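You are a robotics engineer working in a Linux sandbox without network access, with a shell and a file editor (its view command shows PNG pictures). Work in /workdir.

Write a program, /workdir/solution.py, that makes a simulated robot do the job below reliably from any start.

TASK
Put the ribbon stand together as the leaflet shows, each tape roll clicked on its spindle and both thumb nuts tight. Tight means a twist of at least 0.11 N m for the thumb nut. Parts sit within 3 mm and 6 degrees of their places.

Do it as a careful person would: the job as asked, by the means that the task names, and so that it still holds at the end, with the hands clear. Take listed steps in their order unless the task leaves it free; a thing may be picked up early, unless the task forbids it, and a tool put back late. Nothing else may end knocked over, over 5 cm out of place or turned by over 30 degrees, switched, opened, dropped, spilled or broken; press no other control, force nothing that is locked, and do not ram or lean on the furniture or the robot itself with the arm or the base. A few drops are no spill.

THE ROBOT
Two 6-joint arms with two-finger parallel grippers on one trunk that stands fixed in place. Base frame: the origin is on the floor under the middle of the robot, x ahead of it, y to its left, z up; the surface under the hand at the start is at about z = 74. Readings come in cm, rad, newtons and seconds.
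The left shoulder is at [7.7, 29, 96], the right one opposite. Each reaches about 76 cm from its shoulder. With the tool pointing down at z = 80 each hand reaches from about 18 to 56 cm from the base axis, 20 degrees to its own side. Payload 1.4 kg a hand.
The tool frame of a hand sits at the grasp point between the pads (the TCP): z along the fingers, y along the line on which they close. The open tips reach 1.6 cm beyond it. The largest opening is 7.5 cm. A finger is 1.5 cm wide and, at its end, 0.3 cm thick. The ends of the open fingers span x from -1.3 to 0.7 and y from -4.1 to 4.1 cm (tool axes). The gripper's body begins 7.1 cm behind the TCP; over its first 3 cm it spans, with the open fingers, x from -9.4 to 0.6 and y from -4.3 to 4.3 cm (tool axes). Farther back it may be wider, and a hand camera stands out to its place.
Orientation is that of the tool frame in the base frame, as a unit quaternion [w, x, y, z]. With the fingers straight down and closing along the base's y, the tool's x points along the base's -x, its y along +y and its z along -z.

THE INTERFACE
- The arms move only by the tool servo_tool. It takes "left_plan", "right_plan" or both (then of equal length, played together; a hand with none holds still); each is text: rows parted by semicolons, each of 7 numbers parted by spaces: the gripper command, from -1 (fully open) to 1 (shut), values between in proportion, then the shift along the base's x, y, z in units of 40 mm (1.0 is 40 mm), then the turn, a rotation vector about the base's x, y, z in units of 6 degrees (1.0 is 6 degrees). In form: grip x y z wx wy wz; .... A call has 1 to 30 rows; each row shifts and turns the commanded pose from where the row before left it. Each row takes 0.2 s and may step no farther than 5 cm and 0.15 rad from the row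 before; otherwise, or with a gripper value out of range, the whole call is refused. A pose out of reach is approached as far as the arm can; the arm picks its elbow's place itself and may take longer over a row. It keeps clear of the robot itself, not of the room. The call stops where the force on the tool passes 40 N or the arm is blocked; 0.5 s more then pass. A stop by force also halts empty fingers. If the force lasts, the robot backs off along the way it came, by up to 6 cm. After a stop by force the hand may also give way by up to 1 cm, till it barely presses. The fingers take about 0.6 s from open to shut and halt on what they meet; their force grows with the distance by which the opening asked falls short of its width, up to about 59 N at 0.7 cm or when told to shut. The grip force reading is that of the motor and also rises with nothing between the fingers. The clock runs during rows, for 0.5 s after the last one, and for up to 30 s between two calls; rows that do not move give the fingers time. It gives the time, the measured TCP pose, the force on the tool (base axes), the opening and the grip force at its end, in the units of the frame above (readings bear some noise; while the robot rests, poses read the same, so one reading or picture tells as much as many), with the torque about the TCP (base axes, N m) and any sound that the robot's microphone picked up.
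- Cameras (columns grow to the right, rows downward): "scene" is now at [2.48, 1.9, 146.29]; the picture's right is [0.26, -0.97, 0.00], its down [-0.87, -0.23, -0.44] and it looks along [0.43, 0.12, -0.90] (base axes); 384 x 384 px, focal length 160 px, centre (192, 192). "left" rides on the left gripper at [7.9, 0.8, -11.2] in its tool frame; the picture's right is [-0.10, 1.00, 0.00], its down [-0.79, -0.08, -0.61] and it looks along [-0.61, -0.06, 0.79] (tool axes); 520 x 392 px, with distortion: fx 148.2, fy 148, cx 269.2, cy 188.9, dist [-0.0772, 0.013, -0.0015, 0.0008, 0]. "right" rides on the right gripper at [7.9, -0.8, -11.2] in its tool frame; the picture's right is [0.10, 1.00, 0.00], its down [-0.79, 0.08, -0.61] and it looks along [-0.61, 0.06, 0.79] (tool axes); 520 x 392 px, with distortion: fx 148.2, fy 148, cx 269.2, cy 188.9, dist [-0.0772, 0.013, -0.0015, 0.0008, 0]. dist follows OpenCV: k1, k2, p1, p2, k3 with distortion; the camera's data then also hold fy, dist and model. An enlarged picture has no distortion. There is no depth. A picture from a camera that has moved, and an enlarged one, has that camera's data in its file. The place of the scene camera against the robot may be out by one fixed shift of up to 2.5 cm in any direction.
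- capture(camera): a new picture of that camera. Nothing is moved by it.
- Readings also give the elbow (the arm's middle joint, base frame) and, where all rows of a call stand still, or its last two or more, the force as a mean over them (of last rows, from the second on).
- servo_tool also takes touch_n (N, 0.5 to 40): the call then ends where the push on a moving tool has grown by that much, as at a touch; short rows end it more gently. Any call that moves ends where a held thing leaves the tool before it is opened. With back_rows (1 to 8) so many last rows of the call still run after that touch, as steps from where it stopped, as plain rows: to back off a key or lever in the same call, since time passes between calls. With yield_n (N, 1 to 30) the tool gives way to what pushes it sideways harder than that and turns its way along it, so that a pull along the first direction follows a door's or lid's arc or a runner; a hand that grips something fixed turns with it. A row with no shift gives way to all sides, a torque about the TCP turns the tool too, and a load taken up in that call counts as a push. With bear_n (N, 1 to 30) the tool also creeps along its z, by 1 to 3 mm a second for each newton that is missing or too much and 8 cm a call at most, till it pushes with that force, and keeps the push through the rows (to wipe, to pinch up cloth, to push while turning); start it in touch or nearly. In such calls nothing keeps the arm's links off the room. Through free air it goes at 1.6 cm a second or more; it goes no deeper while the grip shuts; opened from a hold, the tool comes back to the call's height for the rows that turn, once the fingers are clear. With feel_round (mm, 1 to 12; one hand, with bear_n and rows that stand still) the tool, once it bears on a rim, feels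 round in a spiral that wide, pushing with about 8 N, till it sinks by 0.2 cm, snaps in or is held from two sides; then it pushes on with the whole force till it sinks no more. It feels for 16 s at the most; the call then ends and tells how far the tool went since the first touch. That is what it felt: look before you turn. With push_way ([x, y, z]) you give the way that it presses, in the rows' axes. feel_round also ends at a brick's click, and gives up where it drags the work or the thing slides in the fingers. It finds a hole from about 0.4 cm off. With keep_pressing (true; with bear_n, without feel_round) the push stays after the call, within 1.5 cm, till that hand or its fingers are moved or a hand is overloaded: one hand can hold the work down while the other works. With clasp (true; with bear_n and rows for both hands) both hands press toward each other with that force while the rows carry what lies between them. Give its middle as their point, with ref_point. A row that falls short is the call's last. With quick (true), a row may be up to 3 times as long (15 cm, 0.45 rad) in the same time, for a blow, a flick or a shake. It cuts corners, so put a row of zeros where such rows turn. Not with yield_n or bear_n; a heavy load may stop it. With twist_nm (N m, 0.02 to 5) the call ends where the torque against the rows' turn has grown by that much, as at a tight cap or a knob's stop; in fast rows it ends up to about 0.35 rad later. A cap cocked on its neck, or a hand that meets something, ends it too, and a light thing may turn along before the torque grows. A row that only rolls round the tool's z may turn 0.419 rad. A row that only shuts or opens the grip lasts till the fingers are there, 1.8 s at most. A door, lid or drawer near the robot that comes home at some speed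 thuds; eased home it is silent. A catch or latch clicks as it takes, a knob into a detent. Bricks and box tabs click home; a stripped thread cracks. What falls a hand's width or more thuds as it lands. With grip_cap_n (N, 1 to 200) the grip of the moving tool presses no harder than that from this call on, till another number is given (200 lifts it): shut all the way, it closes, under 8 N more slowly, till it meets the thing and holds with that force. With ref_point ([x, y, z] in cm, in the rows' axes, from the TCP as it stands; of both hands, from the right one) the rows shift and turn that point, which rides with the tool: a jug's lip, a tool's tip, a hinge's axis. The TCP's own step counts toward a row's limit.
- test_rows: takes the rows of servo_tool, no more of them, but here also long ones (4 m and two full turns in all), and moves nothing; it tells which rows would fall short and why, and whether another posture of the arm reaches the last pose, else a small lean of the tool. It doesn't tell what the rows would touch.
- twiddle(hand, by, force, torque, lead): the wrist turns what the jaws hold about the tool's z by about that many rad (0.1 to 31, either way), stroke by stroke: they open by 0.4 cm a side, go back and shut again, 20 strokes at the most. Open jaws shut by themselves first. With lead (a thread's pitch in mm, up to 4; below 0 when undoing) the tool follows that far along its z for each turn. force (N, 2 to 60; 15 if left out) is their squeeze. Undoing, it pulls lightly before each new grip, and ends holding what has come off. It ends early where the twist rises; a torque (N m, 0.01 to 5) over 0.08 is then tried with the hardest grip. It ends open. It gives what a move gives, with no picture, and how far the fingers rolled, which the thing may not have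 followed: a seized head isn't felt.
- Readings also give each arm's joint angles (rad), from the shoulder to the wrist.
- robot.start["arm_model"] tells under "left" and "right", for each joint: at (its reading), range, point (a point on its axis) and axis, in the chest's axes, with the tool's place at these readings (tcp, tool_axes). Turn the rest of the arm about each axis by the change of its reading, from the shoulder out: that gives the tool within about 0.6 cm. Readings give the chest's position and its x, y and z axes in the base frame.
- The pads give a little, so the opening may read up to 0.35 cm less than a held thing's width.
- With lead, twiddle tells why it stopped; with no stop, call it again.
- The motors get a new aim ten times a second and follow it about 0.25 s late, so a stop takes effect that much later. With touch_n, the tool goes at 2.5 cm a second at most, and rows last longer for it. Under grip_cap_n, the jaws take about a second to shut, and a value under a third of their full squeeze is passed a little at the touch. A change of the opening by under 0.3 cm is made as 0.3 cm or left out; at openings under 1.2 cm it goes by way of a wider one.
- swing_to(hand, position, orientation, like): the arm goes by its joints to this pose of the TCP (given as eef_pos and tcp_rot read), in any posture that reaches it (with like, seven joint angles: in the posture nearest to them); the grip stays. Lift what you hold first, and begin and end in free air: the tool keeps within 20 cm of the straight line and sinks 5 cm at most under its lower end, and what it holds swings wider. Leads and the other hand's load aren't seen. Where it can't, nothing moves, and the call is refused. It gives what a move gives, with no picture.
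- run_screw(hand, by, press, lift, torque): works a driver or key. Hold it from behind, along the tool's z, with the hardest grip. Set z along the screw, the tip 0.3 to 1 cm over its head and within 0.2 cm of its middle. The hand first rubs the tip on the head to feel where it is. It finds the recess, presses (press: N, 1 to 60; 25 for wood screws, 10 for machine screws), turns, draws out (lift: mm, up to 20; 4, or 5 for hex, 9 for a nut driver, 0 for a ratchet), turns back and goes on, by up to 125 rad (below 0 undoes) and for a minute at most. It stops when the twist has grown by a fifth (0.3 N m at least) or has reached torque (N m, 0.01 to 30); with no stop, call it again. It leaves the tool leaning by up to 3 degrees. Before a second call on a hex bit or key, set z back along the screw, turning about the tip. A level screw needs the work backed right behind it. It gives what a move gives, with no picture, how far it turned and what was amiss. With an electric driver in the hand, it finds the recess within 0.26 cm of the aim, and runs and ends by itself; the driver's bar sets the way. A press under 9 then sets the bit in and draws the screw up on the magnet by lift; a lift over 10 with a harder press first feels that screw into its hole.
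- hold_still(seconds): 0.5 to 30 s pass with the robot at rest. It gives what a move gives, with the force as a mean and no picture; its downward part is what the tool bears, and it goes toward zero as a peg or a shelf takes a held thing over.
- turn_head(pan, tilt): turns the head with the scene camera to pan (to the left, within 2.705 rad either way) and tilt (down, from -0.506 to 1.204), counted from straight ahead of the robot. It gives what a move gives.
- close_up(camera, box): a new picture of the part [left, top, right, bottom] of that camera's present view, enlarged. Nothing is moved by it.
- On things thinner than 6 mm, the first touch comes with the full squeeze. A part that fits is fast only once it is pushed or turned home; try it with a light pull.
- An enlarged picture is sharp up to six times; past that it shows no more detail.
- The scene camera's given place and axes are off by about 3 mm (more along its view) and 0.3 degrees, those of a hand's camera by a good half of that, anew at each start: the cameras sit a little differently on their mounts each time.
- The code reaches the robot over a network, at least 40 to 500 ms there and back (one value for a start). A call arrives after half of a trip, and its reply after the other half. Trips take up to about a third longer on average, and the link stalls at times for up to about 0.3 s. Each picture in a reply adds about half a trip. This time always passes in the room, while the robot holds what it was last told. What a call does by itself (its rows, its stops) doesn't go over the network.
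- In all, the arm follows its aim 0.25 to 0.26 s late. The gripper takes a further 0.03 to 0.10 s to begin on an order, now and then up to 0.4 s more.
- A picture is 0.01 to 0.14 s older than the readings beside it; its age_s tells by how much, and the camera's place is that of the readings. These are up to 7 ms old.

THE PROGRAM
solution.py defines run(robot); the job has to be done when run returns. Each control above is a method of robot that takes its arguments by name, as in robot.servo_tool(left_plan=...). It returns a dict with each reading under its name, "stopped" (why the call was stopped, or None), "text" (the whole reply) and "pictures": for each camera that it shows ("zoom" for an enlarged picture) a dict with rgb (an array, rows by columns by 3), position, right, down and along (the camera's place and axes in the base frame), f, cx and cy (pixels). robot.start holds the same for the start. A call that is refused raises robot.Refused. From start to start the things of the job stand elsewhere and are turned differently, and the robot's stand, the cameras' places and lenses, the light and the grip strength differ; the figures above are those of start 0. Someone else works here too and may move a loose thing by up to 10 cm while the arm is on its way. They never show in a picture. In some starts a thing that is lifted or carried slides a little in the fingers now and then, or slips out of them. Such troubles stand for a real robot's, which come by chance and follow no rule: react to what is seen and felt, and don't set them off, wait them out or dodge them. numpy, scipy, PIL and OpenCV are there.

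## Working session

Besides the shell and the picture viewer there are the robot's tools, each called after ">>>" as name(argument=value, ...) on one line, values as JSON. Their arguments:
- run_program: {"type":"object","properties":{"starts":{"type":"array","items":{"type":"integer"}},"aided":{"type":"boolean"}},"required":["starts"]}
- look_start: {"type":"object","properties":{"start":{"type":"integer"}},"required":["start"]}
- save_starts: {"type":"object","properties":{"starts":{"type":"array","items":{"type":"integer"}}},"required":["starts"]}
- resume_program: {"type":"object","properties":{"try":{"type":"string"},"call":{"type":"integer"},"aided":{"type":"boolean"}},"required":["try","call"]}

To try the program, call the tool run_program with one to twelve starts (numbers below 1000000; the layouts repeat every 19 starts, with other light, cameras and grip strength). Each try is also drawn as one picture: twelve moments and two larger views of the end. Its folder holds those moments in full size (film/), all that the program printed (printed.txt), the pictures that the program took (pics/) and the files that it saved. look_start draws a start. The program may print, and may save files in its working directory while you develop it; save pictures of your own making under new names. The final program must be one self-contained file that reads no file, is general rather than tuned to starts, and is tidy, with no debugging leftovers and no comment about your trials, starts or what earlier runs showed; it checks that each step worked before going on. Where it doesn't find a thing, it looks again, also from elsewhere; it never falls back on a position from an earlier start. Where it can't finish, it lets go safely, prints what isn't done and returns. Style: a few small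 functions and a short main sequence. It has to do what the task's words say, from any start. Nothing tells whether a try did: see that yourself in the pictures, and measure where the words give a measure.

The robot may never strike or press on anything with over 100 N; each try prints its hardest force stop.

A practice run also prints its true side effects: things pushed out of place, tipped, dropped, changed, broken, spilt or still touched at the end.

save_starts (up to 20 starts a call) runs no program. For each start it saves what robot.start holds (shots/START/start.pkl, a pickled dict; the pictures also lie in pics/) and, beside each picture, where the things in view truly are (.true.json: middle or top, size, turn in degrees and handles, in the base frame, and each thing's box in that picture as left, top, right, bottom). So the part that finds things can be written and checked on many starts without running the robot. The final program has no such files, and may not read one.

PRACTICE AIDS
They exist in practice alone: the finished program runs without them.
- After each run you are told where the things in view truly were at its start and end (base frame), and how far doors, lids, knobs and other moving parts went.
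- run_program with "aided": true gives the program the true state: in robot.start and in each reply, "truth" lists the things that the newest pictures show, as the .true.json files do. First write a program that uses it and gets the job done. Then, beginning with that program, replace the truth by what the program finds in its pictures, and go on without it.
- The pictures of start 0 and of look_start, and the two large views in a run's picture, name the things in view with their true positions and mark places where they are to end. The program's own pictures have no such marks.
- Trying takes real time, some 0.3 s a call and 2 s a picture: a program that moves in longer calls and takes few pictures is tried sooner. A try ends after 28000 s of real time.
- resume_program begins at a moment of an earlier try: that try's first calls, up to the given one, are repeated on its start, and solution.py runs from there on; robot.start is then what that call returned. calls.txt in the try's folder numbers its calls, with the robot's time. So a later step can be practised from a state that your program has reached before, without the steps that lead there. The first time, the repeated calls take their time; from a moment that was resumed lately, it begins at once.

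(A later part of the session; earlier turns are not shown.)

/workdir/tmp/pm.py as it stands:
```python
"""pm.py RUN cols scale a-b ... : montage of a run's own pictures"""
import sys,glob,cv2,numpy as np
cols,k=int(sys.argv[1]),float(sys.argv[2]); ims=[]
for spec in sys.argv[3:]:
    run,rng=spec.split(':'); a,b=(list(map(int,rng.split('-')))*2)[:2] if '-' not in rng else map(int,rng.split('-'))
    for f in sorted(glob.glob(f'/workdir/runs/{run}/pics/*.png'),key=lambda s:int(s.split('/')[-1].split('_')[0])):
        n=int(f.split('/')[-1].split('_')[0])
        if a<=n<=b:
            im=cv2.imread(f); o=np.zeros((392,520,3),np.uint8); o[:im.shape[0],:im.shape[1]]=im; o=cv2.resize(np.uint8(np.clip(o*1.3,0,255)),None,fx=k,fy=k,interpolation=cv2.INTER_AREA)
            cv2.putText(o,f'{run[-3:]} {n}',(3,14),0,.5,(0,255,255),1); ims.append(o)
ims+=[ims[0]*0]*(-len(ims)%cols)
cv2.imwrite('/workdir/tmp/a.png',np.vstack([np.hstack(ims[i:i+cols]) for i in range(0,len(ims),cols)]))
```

View /workdir/runs/060_start573/film.png

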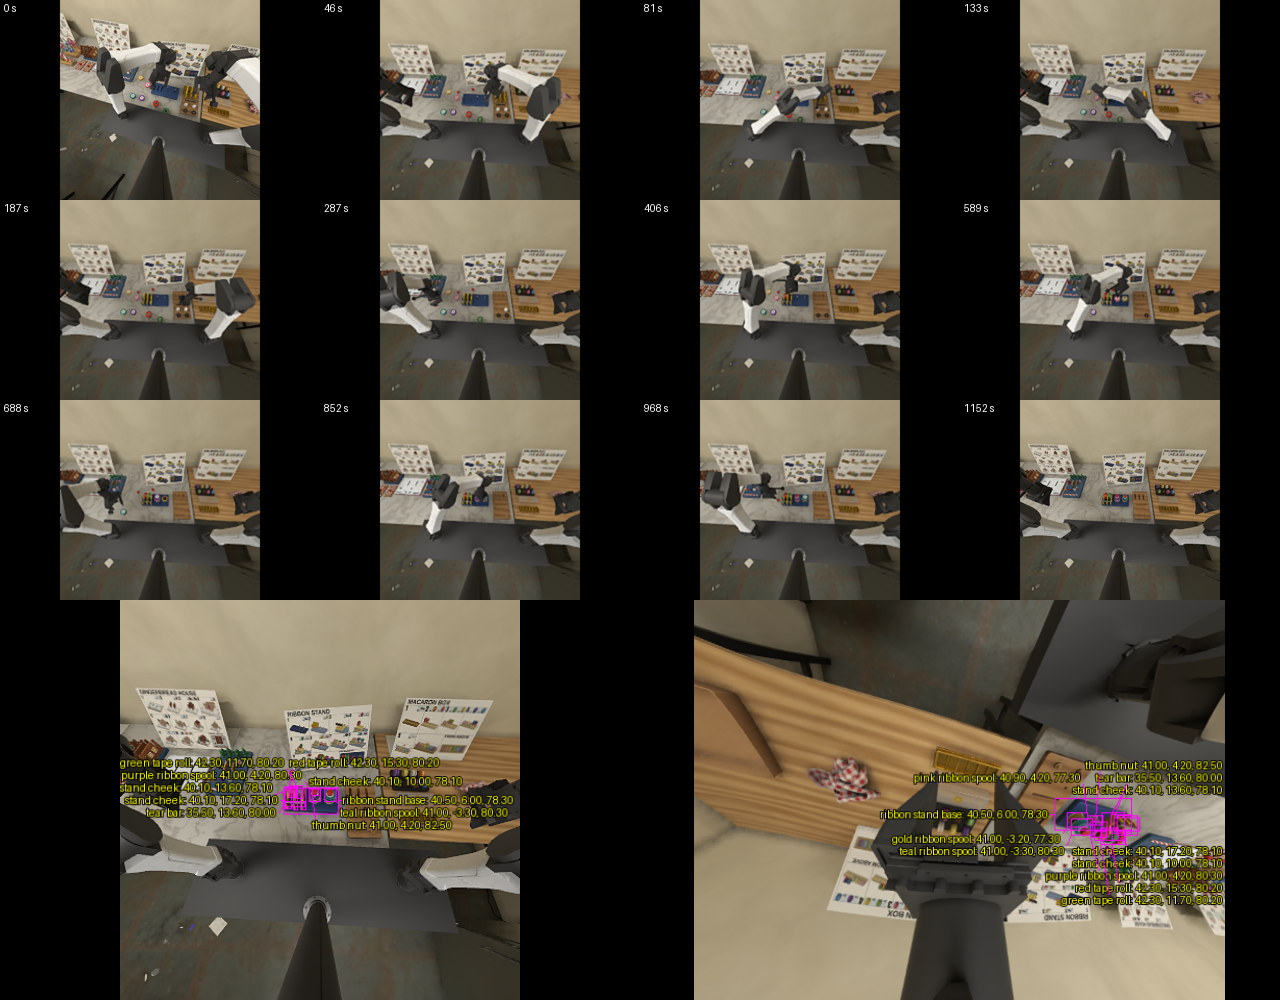

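```bash
cd /workdir && ls runs/060_start573/pics/*.png | sed 's#.*/##' | sort -n | tr '\n' ' '; echo; echo; ls runs/060_start567/pics/*.png | sed 's#.*/##' | sort -n | tr '\n' ' '; echo; cmp solution.py runs/060_start573/solution.py && echo same
```

```text
000_left.png 000_right.png 000_scene.png 005_scene.png 006_zoom.png 007_zoom.png 008_zoom.png 009_zoom.png 010_zoom.png 011_zoom.png 014_zoom.png 017_zoom.png 020_zoom.png 022_zoom.png 025_zoom.png 029_zoom.png 032_zoom.png 034_zoom.png 037_zoom.png 039_zoom.png 042_scene.png 043_zoom.png 044_zoom.png 045_zoom.png 046_zoom.png 047_zoom.png 048_zoom.png 052_zoom.png 053_zoom.png 061_zoom.png 081_zoom.png 082_zoom.png 083_zoom.png 088_zoom.png 089_zoom.png 104_zoom.png 105_zoom.png 106_zoom.png 112_zoom.png 113_zoom.png 117_zoom.png 128_zoom.png 129_zoom.png 130_zoom.png 135_zoom.png 136_zoom.png 152_zoom.png 153_zoom.png 154_zoom.png 159_zoom.png 160_zoom.png 165_zoom.png 175_zoom.png 176_zoom.png 177_zoom.png 183_zoom.png 184_zoom.png 194_zoom.png 195_zoom.png 196_zoom.png 201_zoom.png 202_zoom.png 206_zoom.png 216_zoom.png 217_zoom.png 218_zoom.png 223_zoom.png 224_zoom.png 239_zoom.png 240_zoom.png 241_zoom.png 245_zoom.png 250_zoom.png 257_zoom.png 258_zoom.png 259_zoom.png 266_zoom.png 267_zoom.png 287_zoom.png 288_zoom.png 293_zoom.png 303_zoom.png 316_zoom.png 321_zoom.png 328_zoom.png 329_zoom.png 330_zoom.png 335_zoom.png 336_zoom.png 350_zoom.png 351_zoom.png 352_zoom.png 357_zoom.png 362_zoom.png 370_zoom.png 371_zoom.png 372_zoom.png 378_zoom.png 379_zoom.png 401_zoom.png 402_zoom.png 407_zoom.png 416_zoom.png 427_zoom.png 431_zoom.png 441_zoom.png 442_zoom.png 443_zoom.png 448_zoom.png 449_zoom.png 462_zoom.png 463_zoom.png 464_zoom.png 469_zoom.png 473_zoom.png 482_scene.png 483_zoom.png 484_zoom.png 485_zoom.png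 486_zoom.png 487_zoom.png 488_zoom.png 491_zoom.png 492_zoom.png 494_zoom.png 495_zoom.png 498_zoom.png 499_zoom.png 502_zoom.png 503_zoom.png 505_zoom.png 509_zoom.png 517_zoom.png 518_zoom.png 519_zoom.png 525_zoom.png 526_zoom.png 548_zoom.png 549_zoom.png 550_zoom.png 555_zoom.png 560_zoom.png 570_zoom.png 571_zoom.png 572_zoom.png 577_zoom.png 578_zoom.png 599_zoom.png 600_zoom.png 601_zoom.png 607_zoom.png 608_zoom.png 613_zoom.png 622_zoom.png 623_zoom.png 624_zoom.png 632_zoom.png 633_zoom.png 648_zoom.png 649_zoom.png 650_zoom.png 654_zoom.png 655_zoom.png 660_zoom.png 666_zoom.png 667_zoom.png 668_zoom.png 674_zoom.png 675_zoom.png 692_zoom.png 693_zoom.png 694_zoom.png 699_zoom.png 703_zoom.png 710_zoom.png 711_zoom.png 712_zoom.png 718_zoom.png 719_zoom.png 732_zoom.png 733_zoom.png 734_zoom.png 739_zoom.png 743_zoom.png 751_zoom.png 752_zoom.png 753_zoom.png 761_zoom.png 762_zoom.png 775_zoom.png 776_zoom.png 777_zoom.png 785_zoom.png 793_zoom.png 801_zoom.png 802_zoom.png 803_zoom.png 809_zoom.png 810_zoom.png 825_zoom.png 826_zoom.png 827_zoom.png 831_zoom.png 832_zoom.png 838_zoom.png 862_zoom.png 889_zoom.png 912_zoom.png 922_zoom.png 927_zoom.png 932_scene.png 933_zoom.png 934_zoom.png 935_zoom.png 936_zoom.png 937_zoom.png 938_zoom.png 940_zoom.png 942_zoom.png 944_zoom.png 946_zoom.png 949_zoom.png 950_zoom.png 952_zoom.png 953_zoom.png 955_zoom.png 956_zoom.png 958_zoom.png 959_zoom.png 963_zoom.png 967_zoom.png 976_zoom.png 977_zoom.png 978_zoom.png 983_zoom.png 984_zoom.png 997_zoom.png 998_zoom.png 999_zoom.png 1003_zoom.png 1004_zoom.png 1010_zoom.png 1036_zoom.png 1060_zoom.png 1085_zoom.png 

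000_left.png 000_right.png 000_scene.png 005_scene.png 006_zoom.png 007_zoom.png 008_zoom.png 009_zoom.png 010_zoom.png 011_zoom.png 014_zoom.png 017_zoom.png 020_zoom.png 023_zoom.png 026_zoom.png 032_zoom.png 034_zoom.png 037_zoom.png 039_zoom.png 043_zoom.png 046_scene.png 047_zoom.png 048_zoom.png 049_zoom.png 050_zoom.png 051_zoom.png 052_zoom.png 055_zoom.png 056_zoom.png 059_zoom.png 060_zoom.png 063_zoom.png 064_zoom.png 067_zoom.png 068_zoom.png 072_zoom.png 073_zoom.png 077_zoom.png 088_zoom.png 089_zoom.png 090_zoom.png 095_zoom.png 096_zoom.png 108_zoom.png 109_zoom.png 110_zoom.png 114_zoom.png 115_zoom.png 124_zoom.png 135_zoom.png 136_zoom.png 137_zoom.png 142_zoom.png 143_zoom.png 160_zoom.png 161_zoom.png 162_zoom.png 167_zoom.png 168_zoom.png 173_zoom.png 183_zoom.png 199_zoom.png 203_zoom.png 212_zoom.png 213_zoom.png 214_zoom.png 219_zoom.png 220_zoom.png 234_zoom.png 235_zoom.png 236_zoom.png 241_zoom.png 242_zoom.png 246_zoom.png 256_zoom.png 257_zoom.png 258_zoom.png 263_zoom.png 264_zoom.png 277_zoom.png 278_zoom.png 279_zoom.png 283_zoom.png 287_zoom.png 297_zoom.png 298_zoom.png 299_zoom.png 303_zoom.png 304_zoom.png 328_zoom.png 329_zoom.png 334_zoom.png 342_zoom.png 356_zoom.png 361_zoom.png 368_zoom.png 369_zoom.png 370_zoom.png 376_zoom.png 377_zoom.png 392_zoom.png 393_zoom.png 394_zoom.png 399_zoom.png 406_zoom.png 410_scene.png 411_zoom.png 412_zoom.png 413_zoom.png 414_zoom.png 415_zoom.png 416_zoom.png 418_zoom.png 419_zoom.png 421_zoom.png 422_zoom.png 424_zoom.png 425_zoom.png 428_zoom.png 429_zoom.png 431_zoom.png 432_zoom.png 434_zoom.png 435_zoom.png 438_zoom.png 439_zoom.png 441_zoom.png 442_zoom.png 446_zoom.png 450_zoom.png 458_zoom.png 459_zoom.png 460_zoom.png 465_zoom.png 466_zoom.png 480_zoom.png 481_zoom.png 490_zoom.png 506_zoom.png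 520_zoom.png 525_zoom.png 533_zoom.png 534_zoom.png 535_zoom.png 540_zoom.png 541_zoom.png 555_zoom.png 556_zoom.png 558_zoom.png 562_zoom.png 567_zoom.png 574_zoom.png 575_zoom.png 576_zoom.png 582_zoom.png 583_zoom.png 604_zoom.png 605_zoom.png 606_zoom.png 612_zoom.png 617_zoom.png 629_zoom.png 630_zoom.png 631_zoom.png 636_zoom.png 637_zoom.png 654_zoom.png 655_zoom.png 656_zoom.png 661_zoom.png 662_zoom.png 666_zoom.png 674_zoom.png 675_zoom.png 676_zoom.png 681_zoom.png 682_zoom.png 696_zoom.png 697_zoom.png 698_zoom.png 702_zoom.png 703_zoom.png 707_zoom.png 714_zoom.png 715_zoom.png 716_zoom.png 723_zoom.png 724_zoom.png 738_zoom.png 739_zoom.png 740_zoom.png 745_zoom.png 750_zoom.png 758_zoom.png 759_zoom.png 760_zoom.png 766_zoom.png 767_zoom.png 779_zoom.png 780_zoom.png 781_zoom.png 786_zoom.png 794_zoom.png 808_zoom.png 809_zoom.png 810_zoom.png 815_zoom.png 816_zoom.png 831_zoom.png 832_zoom.png 833_zoom.png 838_zoom.png 842_zoom.png 849_zoom.png 850_zoom.png 851_zoom.png 856_zoom.png 857_zoom.png 870_zoom.png 871_zoom.png 872_zoom.png 876_zoom.png 877_zoom.png 883_zoom.png 906_zoom.png 932_zoom.png 955_zoom.png 963_zoom.png 967_zoom.png 975_zoom.png 976_zoom.png 977_zoom.png 982_zoom.png 983_zoom.png 995_zoom.png 996_zoom.png 997_zoom.png 1001_zoom.png 1002_zoom.png 1007_zoom.png 1038_zoom.png 1060_zoom.png 1083_zoom.png 
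same
```

```bash
cd /workdir && python3 tmp/pm.py 6 0.55 060_start573:912-1085 && cp tmp/a.png tmp/a573.png && python3 tmp/pm.py 6 0.55 060_start567:392-466 && cp tmp/a.png tmp/a567.png
```

```text
(no output)
```

View /workdir/tmp/a573.png

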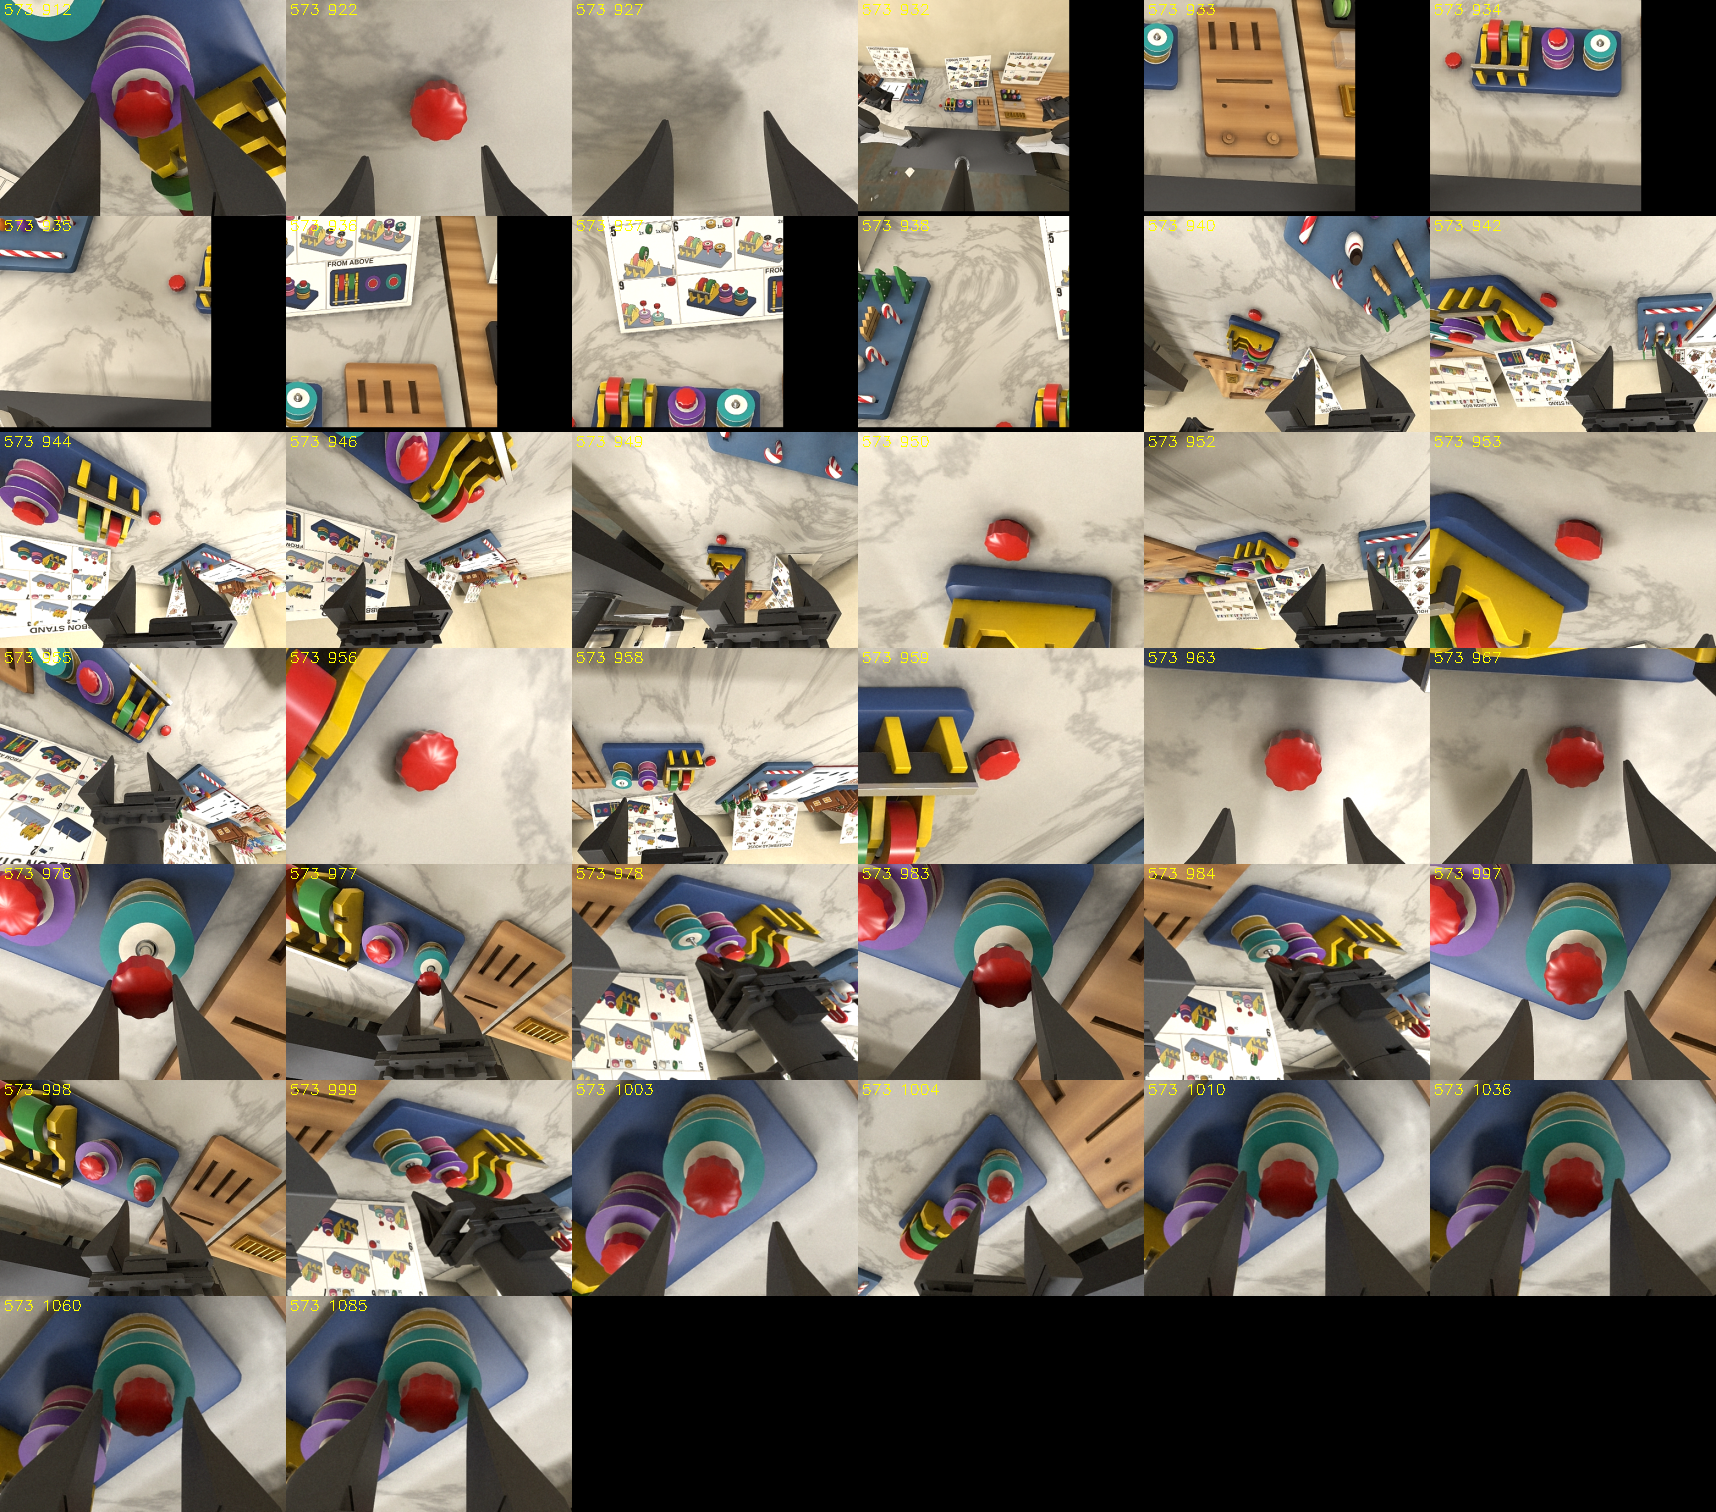

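View /workdir/tmp/a567.png

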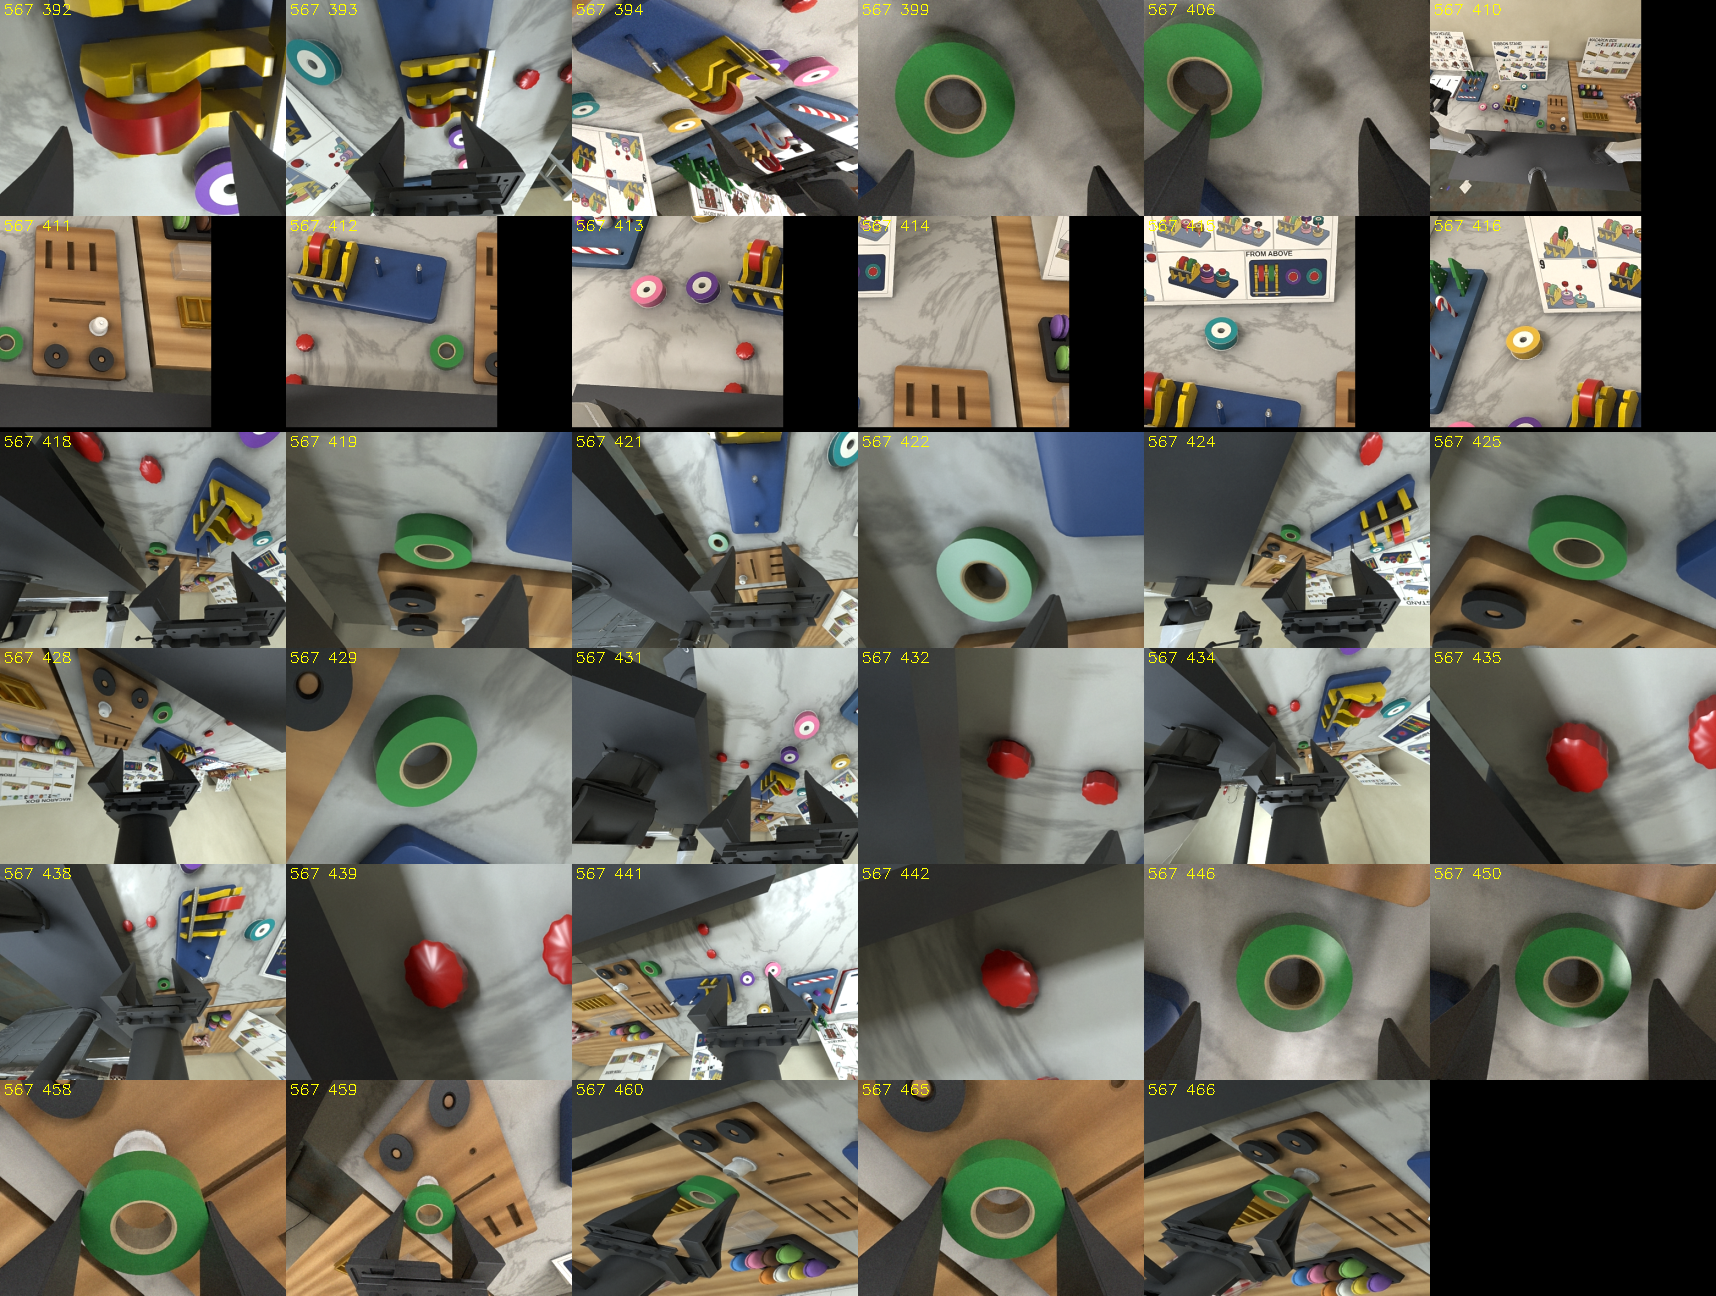

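```bash
cd /workdir && python3 tmp/pm.py 6 0.55 060_start573:441-560 && cp tmp/a.png tmp/a573b.png; sed -n 440,470p runs/060_start573/calls.txt
```

```text
440 445.9 s servo_tool
441 445.9 s capture
442 446.0 s close_up
443 446.1 s close_up
444 446.2 s close_up
445 446.2 s close_up
446 446.3 s close_up
447 446.4 s close_up
448 450.3 s servo_tool
449 451.4 s hold_still
450 451.4 s close_up
451 451.6 s close_up
452 459.1 s servo_tool
453 459.2 s close_up
454 459.3 s close_up
455 466.3 s servo_tool
456 467.1 s servo_tool
457 467.2 s close_up
458 467.4 s close_up
459 474.2 s servo_tool
460 474.2 s close_up
461 474.4 s close_up
462 489.9 s servo_tool
463 490.0 s close_up
464 491.1 s servo_tool
465 492.0 s servo_tool
466 492.8 s servo_tool
467 492.8 s close_up
468 493.7 s servo_tool
469 494.4 s servo_tool
470 495.9 s servo_tool
```

View /workdir/tmp/a573b.png

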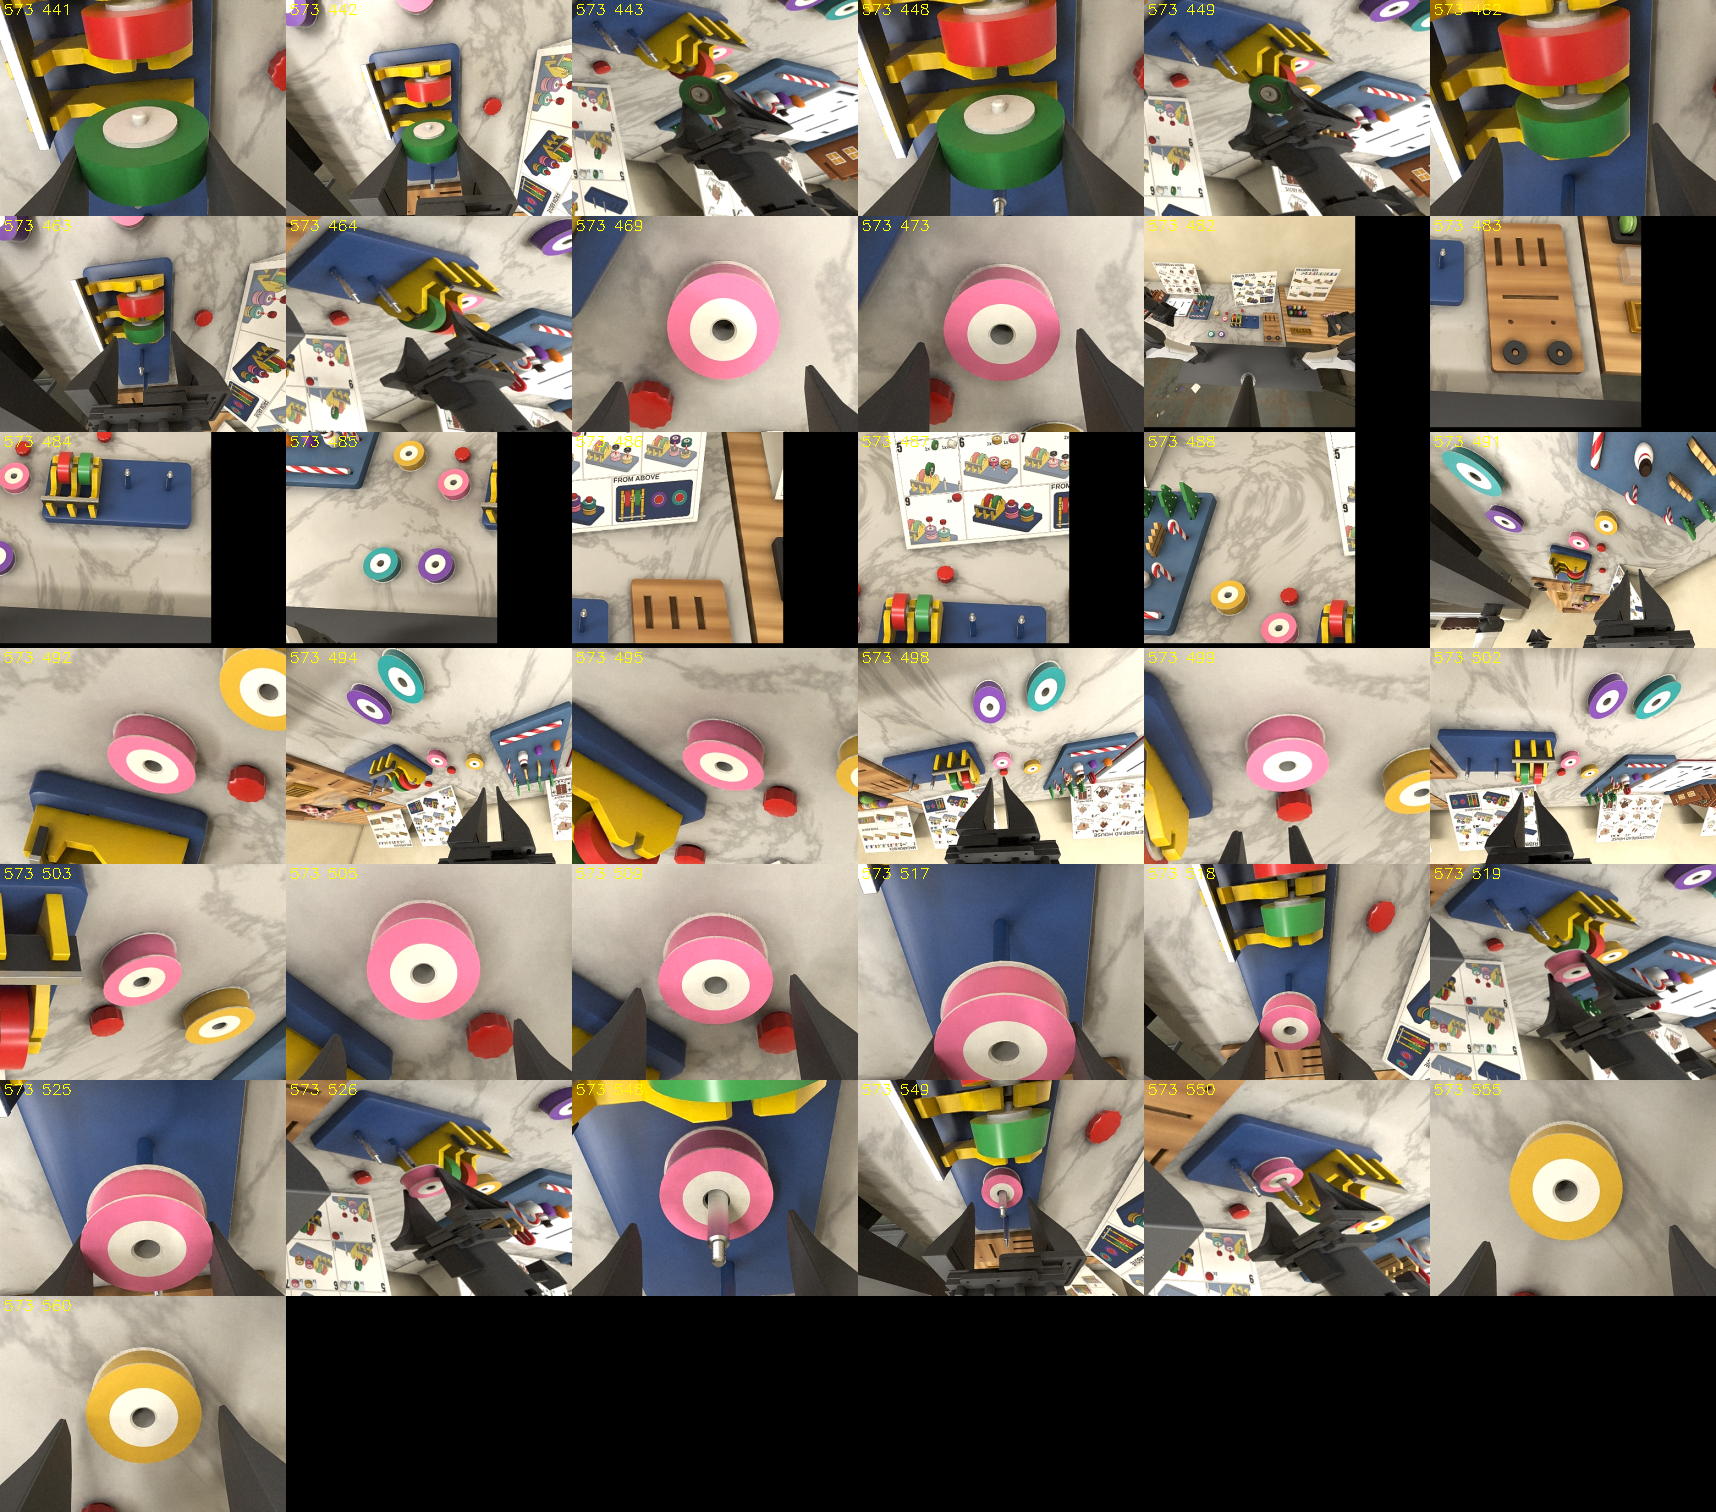

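```bash
cd /workdir && python3 - <<'E'
import glob,cv2,numpy as np
ims=[]
for s in range(565,577):
    fs=sorted(glob.glob(f'runs/060_start{s}/pics/*.png'),key=lambda s:int(s.split('/')[-1].split('_')[0]))
    im=cv2.imread(fs[-1]); o=np.zeros((392,520,3),np.uint8); o[:im.shape[0],:im.shape[1]]=im
    o=cv2.resize(np.uint8(np.clip(o*1.3,0,255)),None,fx=.75,fy=.75,interpolation=cv2.INTER_AREA)
    cv2.putText(o,str(s),(3,16),0,.6,(0,255,255),2); ims.append(o)
    print(s,open(f'runs/060_start{s}/printed.txt').read().strip().replace('\n',' | '))
cv2.imwrite('tmp/ends.png',np.vstack([np.hstack(ims[i:i+4]) for i in range(0,12,4)]))
E
python3 -m py_compile solution.py && echo compiles; wc -l solution.py; grep -nE 'open\(|truth|pickle|imwrite|imread|np\.load|np\.save|DEBUG|^import|^from' solution.py; for s in $(seq 565 576); do cmp solution.py runs/060_start$s/solution.py; done; ls runs/060_start565/film
```

```text
565 The ribbon stand is put together.
566 The ribbon stand is put together.
567 Setback: the green roll is not where it was. | The ribbon stand is put together.
568 The ribbon stand is put together.
569 The ribbon stand is put together.
570 The ribbon stand is put together.
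571 The ribbon stand is put together.
572 The ribbon stand is put together.
573 Setback: stopped in row 3 (left hand): the held thing left the tool. | Setback: the nut 2 is not where it was. | The ribbon stand is put together.
574 The ribbon stand is put together.
575 The ribbon stand is put together.
576 The ribbon stand is put together.
compiles
1632 solution.py
2:from collections import namedtuple
3:from functools import reduce
5:import cv2
6:import numpy as np
7:from numpy.linalg import inv, norm
8:from scipy.optimize import least_squares
9:from scipy.spatial import cKDTree
10:from scipy.spatial.transform import Rotation
00_0s.png
01_46s.png
02_80s.png
03_122s.png
04_191s.png
05_294s.png
06_409s.png
07_568s.png
08_700s.png
09_866s.png
10_1012s.png
11_1206s.png
```

View /workdir/tmp/ends.png

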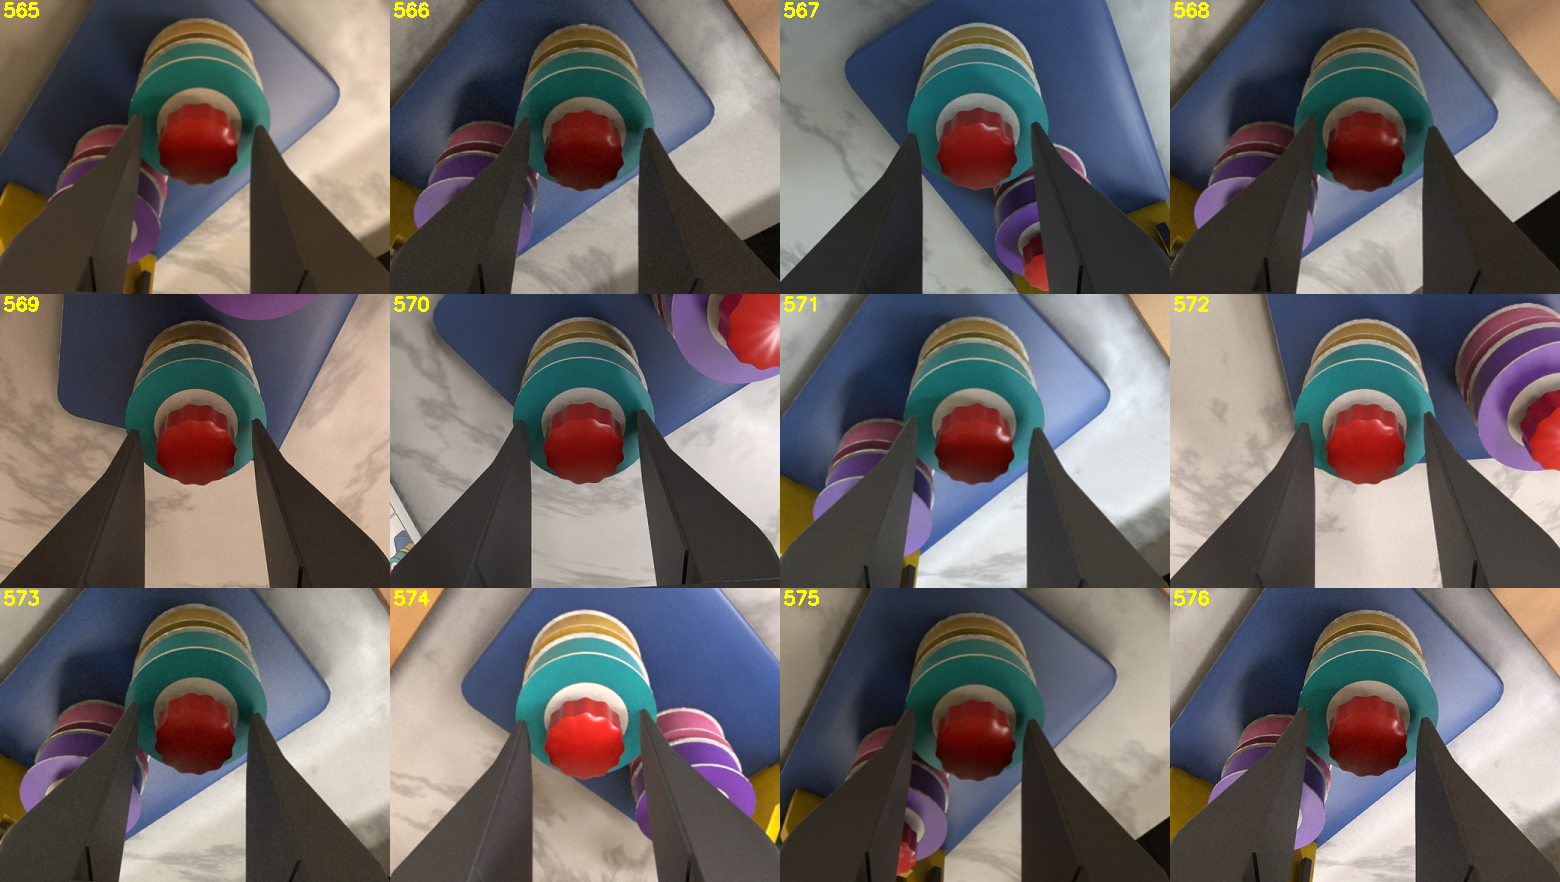

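```bash
cd /workdir && python3 - <<'E'
import glob,cv2,numpy as np
ims=[]
for s in range(565,577):
    im=cv2.imread(sorted(glob.glob(f'runs/060_start{s}/film/*.png'))[-1]); h,w=im.shape[:2]
    c=im[int(h*.36):int(h*.64),int(w*.30):int(w*.70)]
    o=cv2.resize(np.uint8(np.clip(c*1.3,0,255)),(560,392),interpolation=cv2.INTER_CUBIC)
    cv2.putText(o,str(s),(3,18),0,.7,(0,255,255),2); ims.append(o)
print(h,w)
cv2.imwrite('tmp/ends2.png',np.vstack([np.hstack(ims[i:i+3]) for i in range(0,12,3)]))
E
```

```text
400 640
```

View /workdir/tmp/ends2.png

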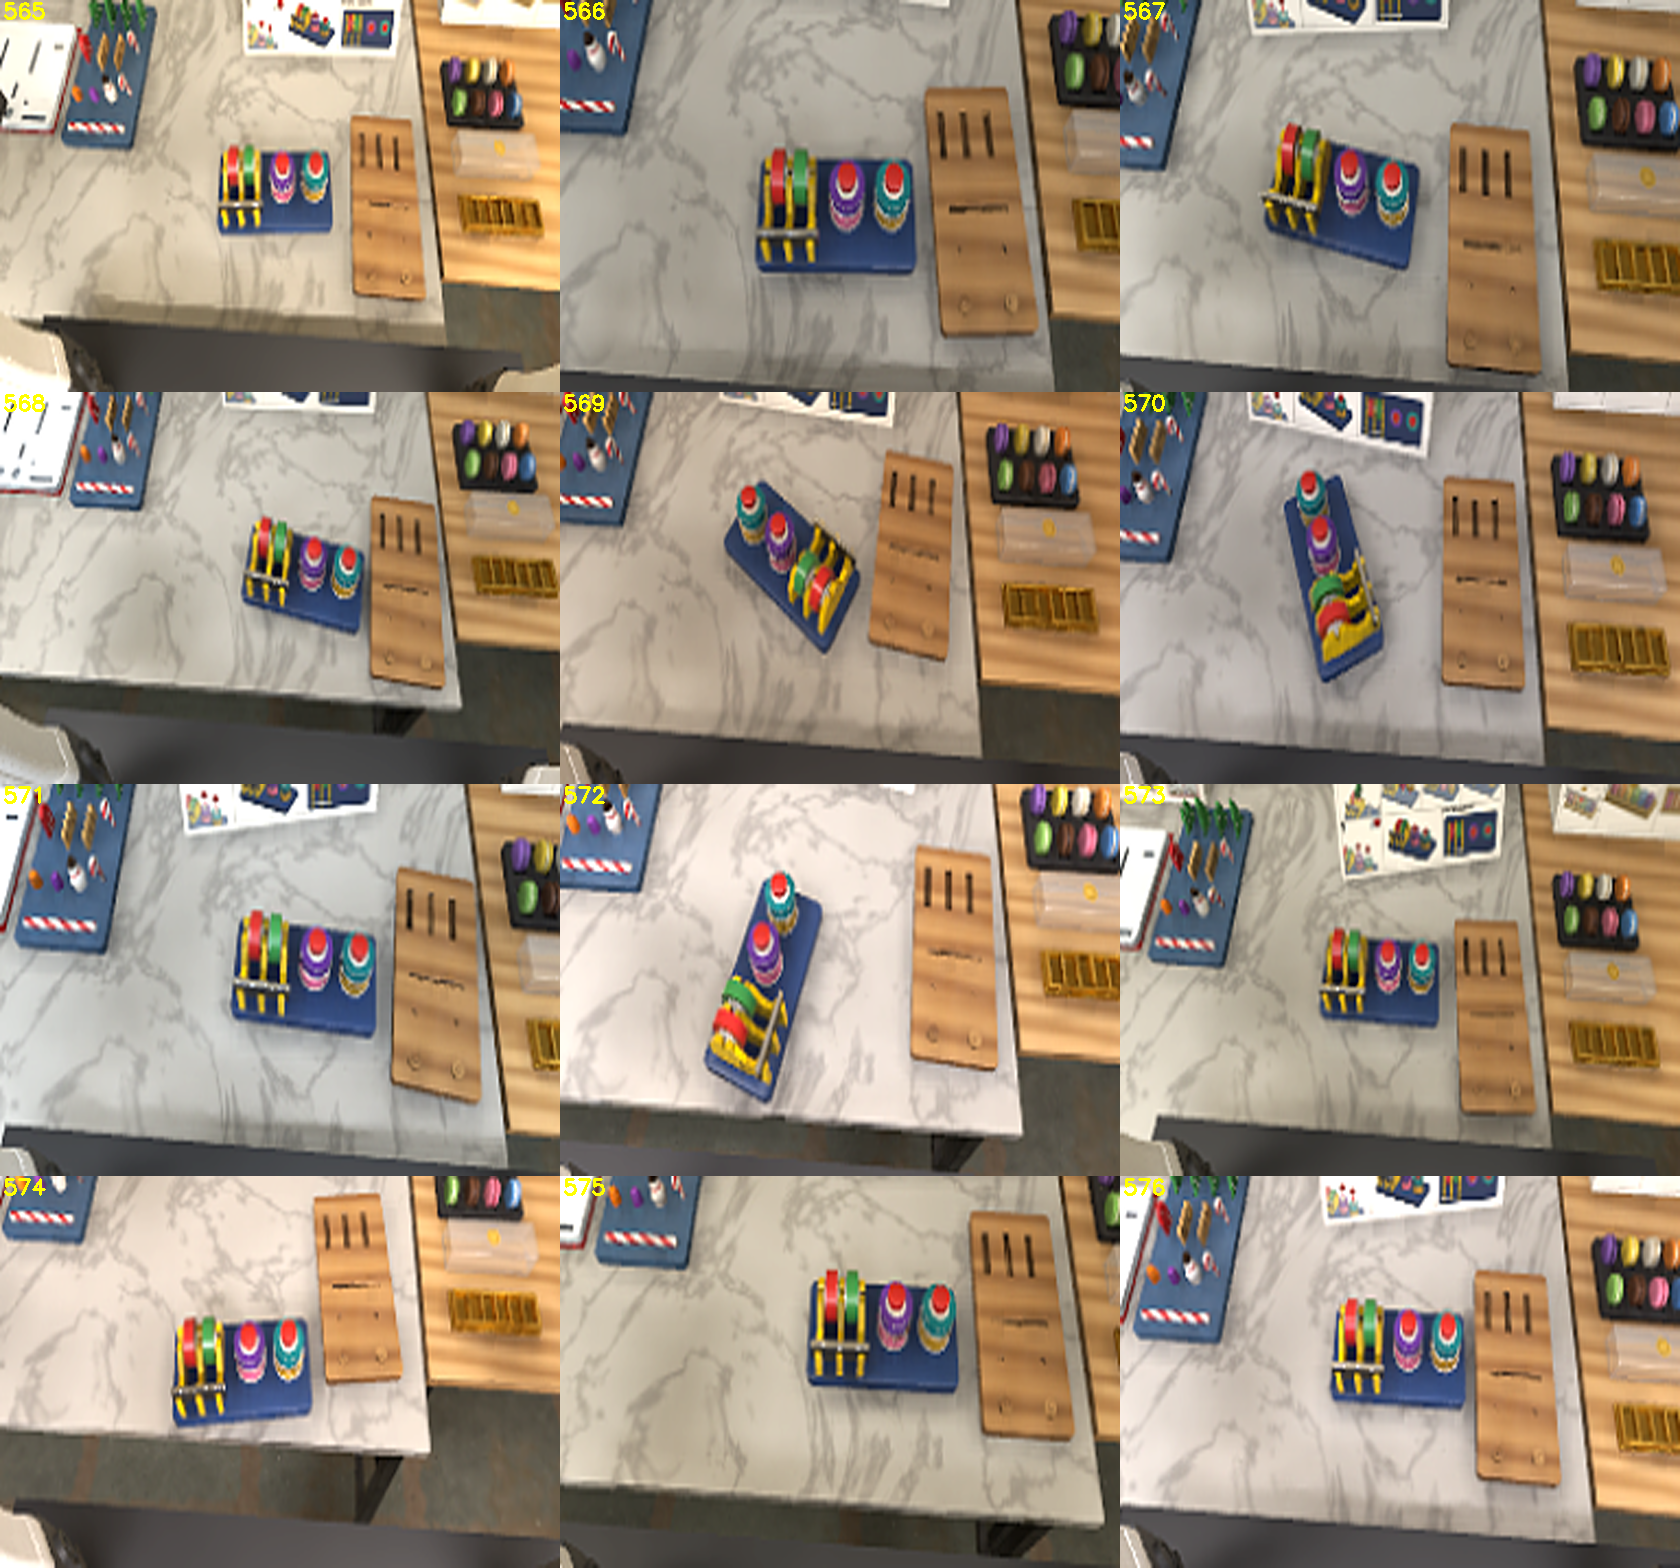

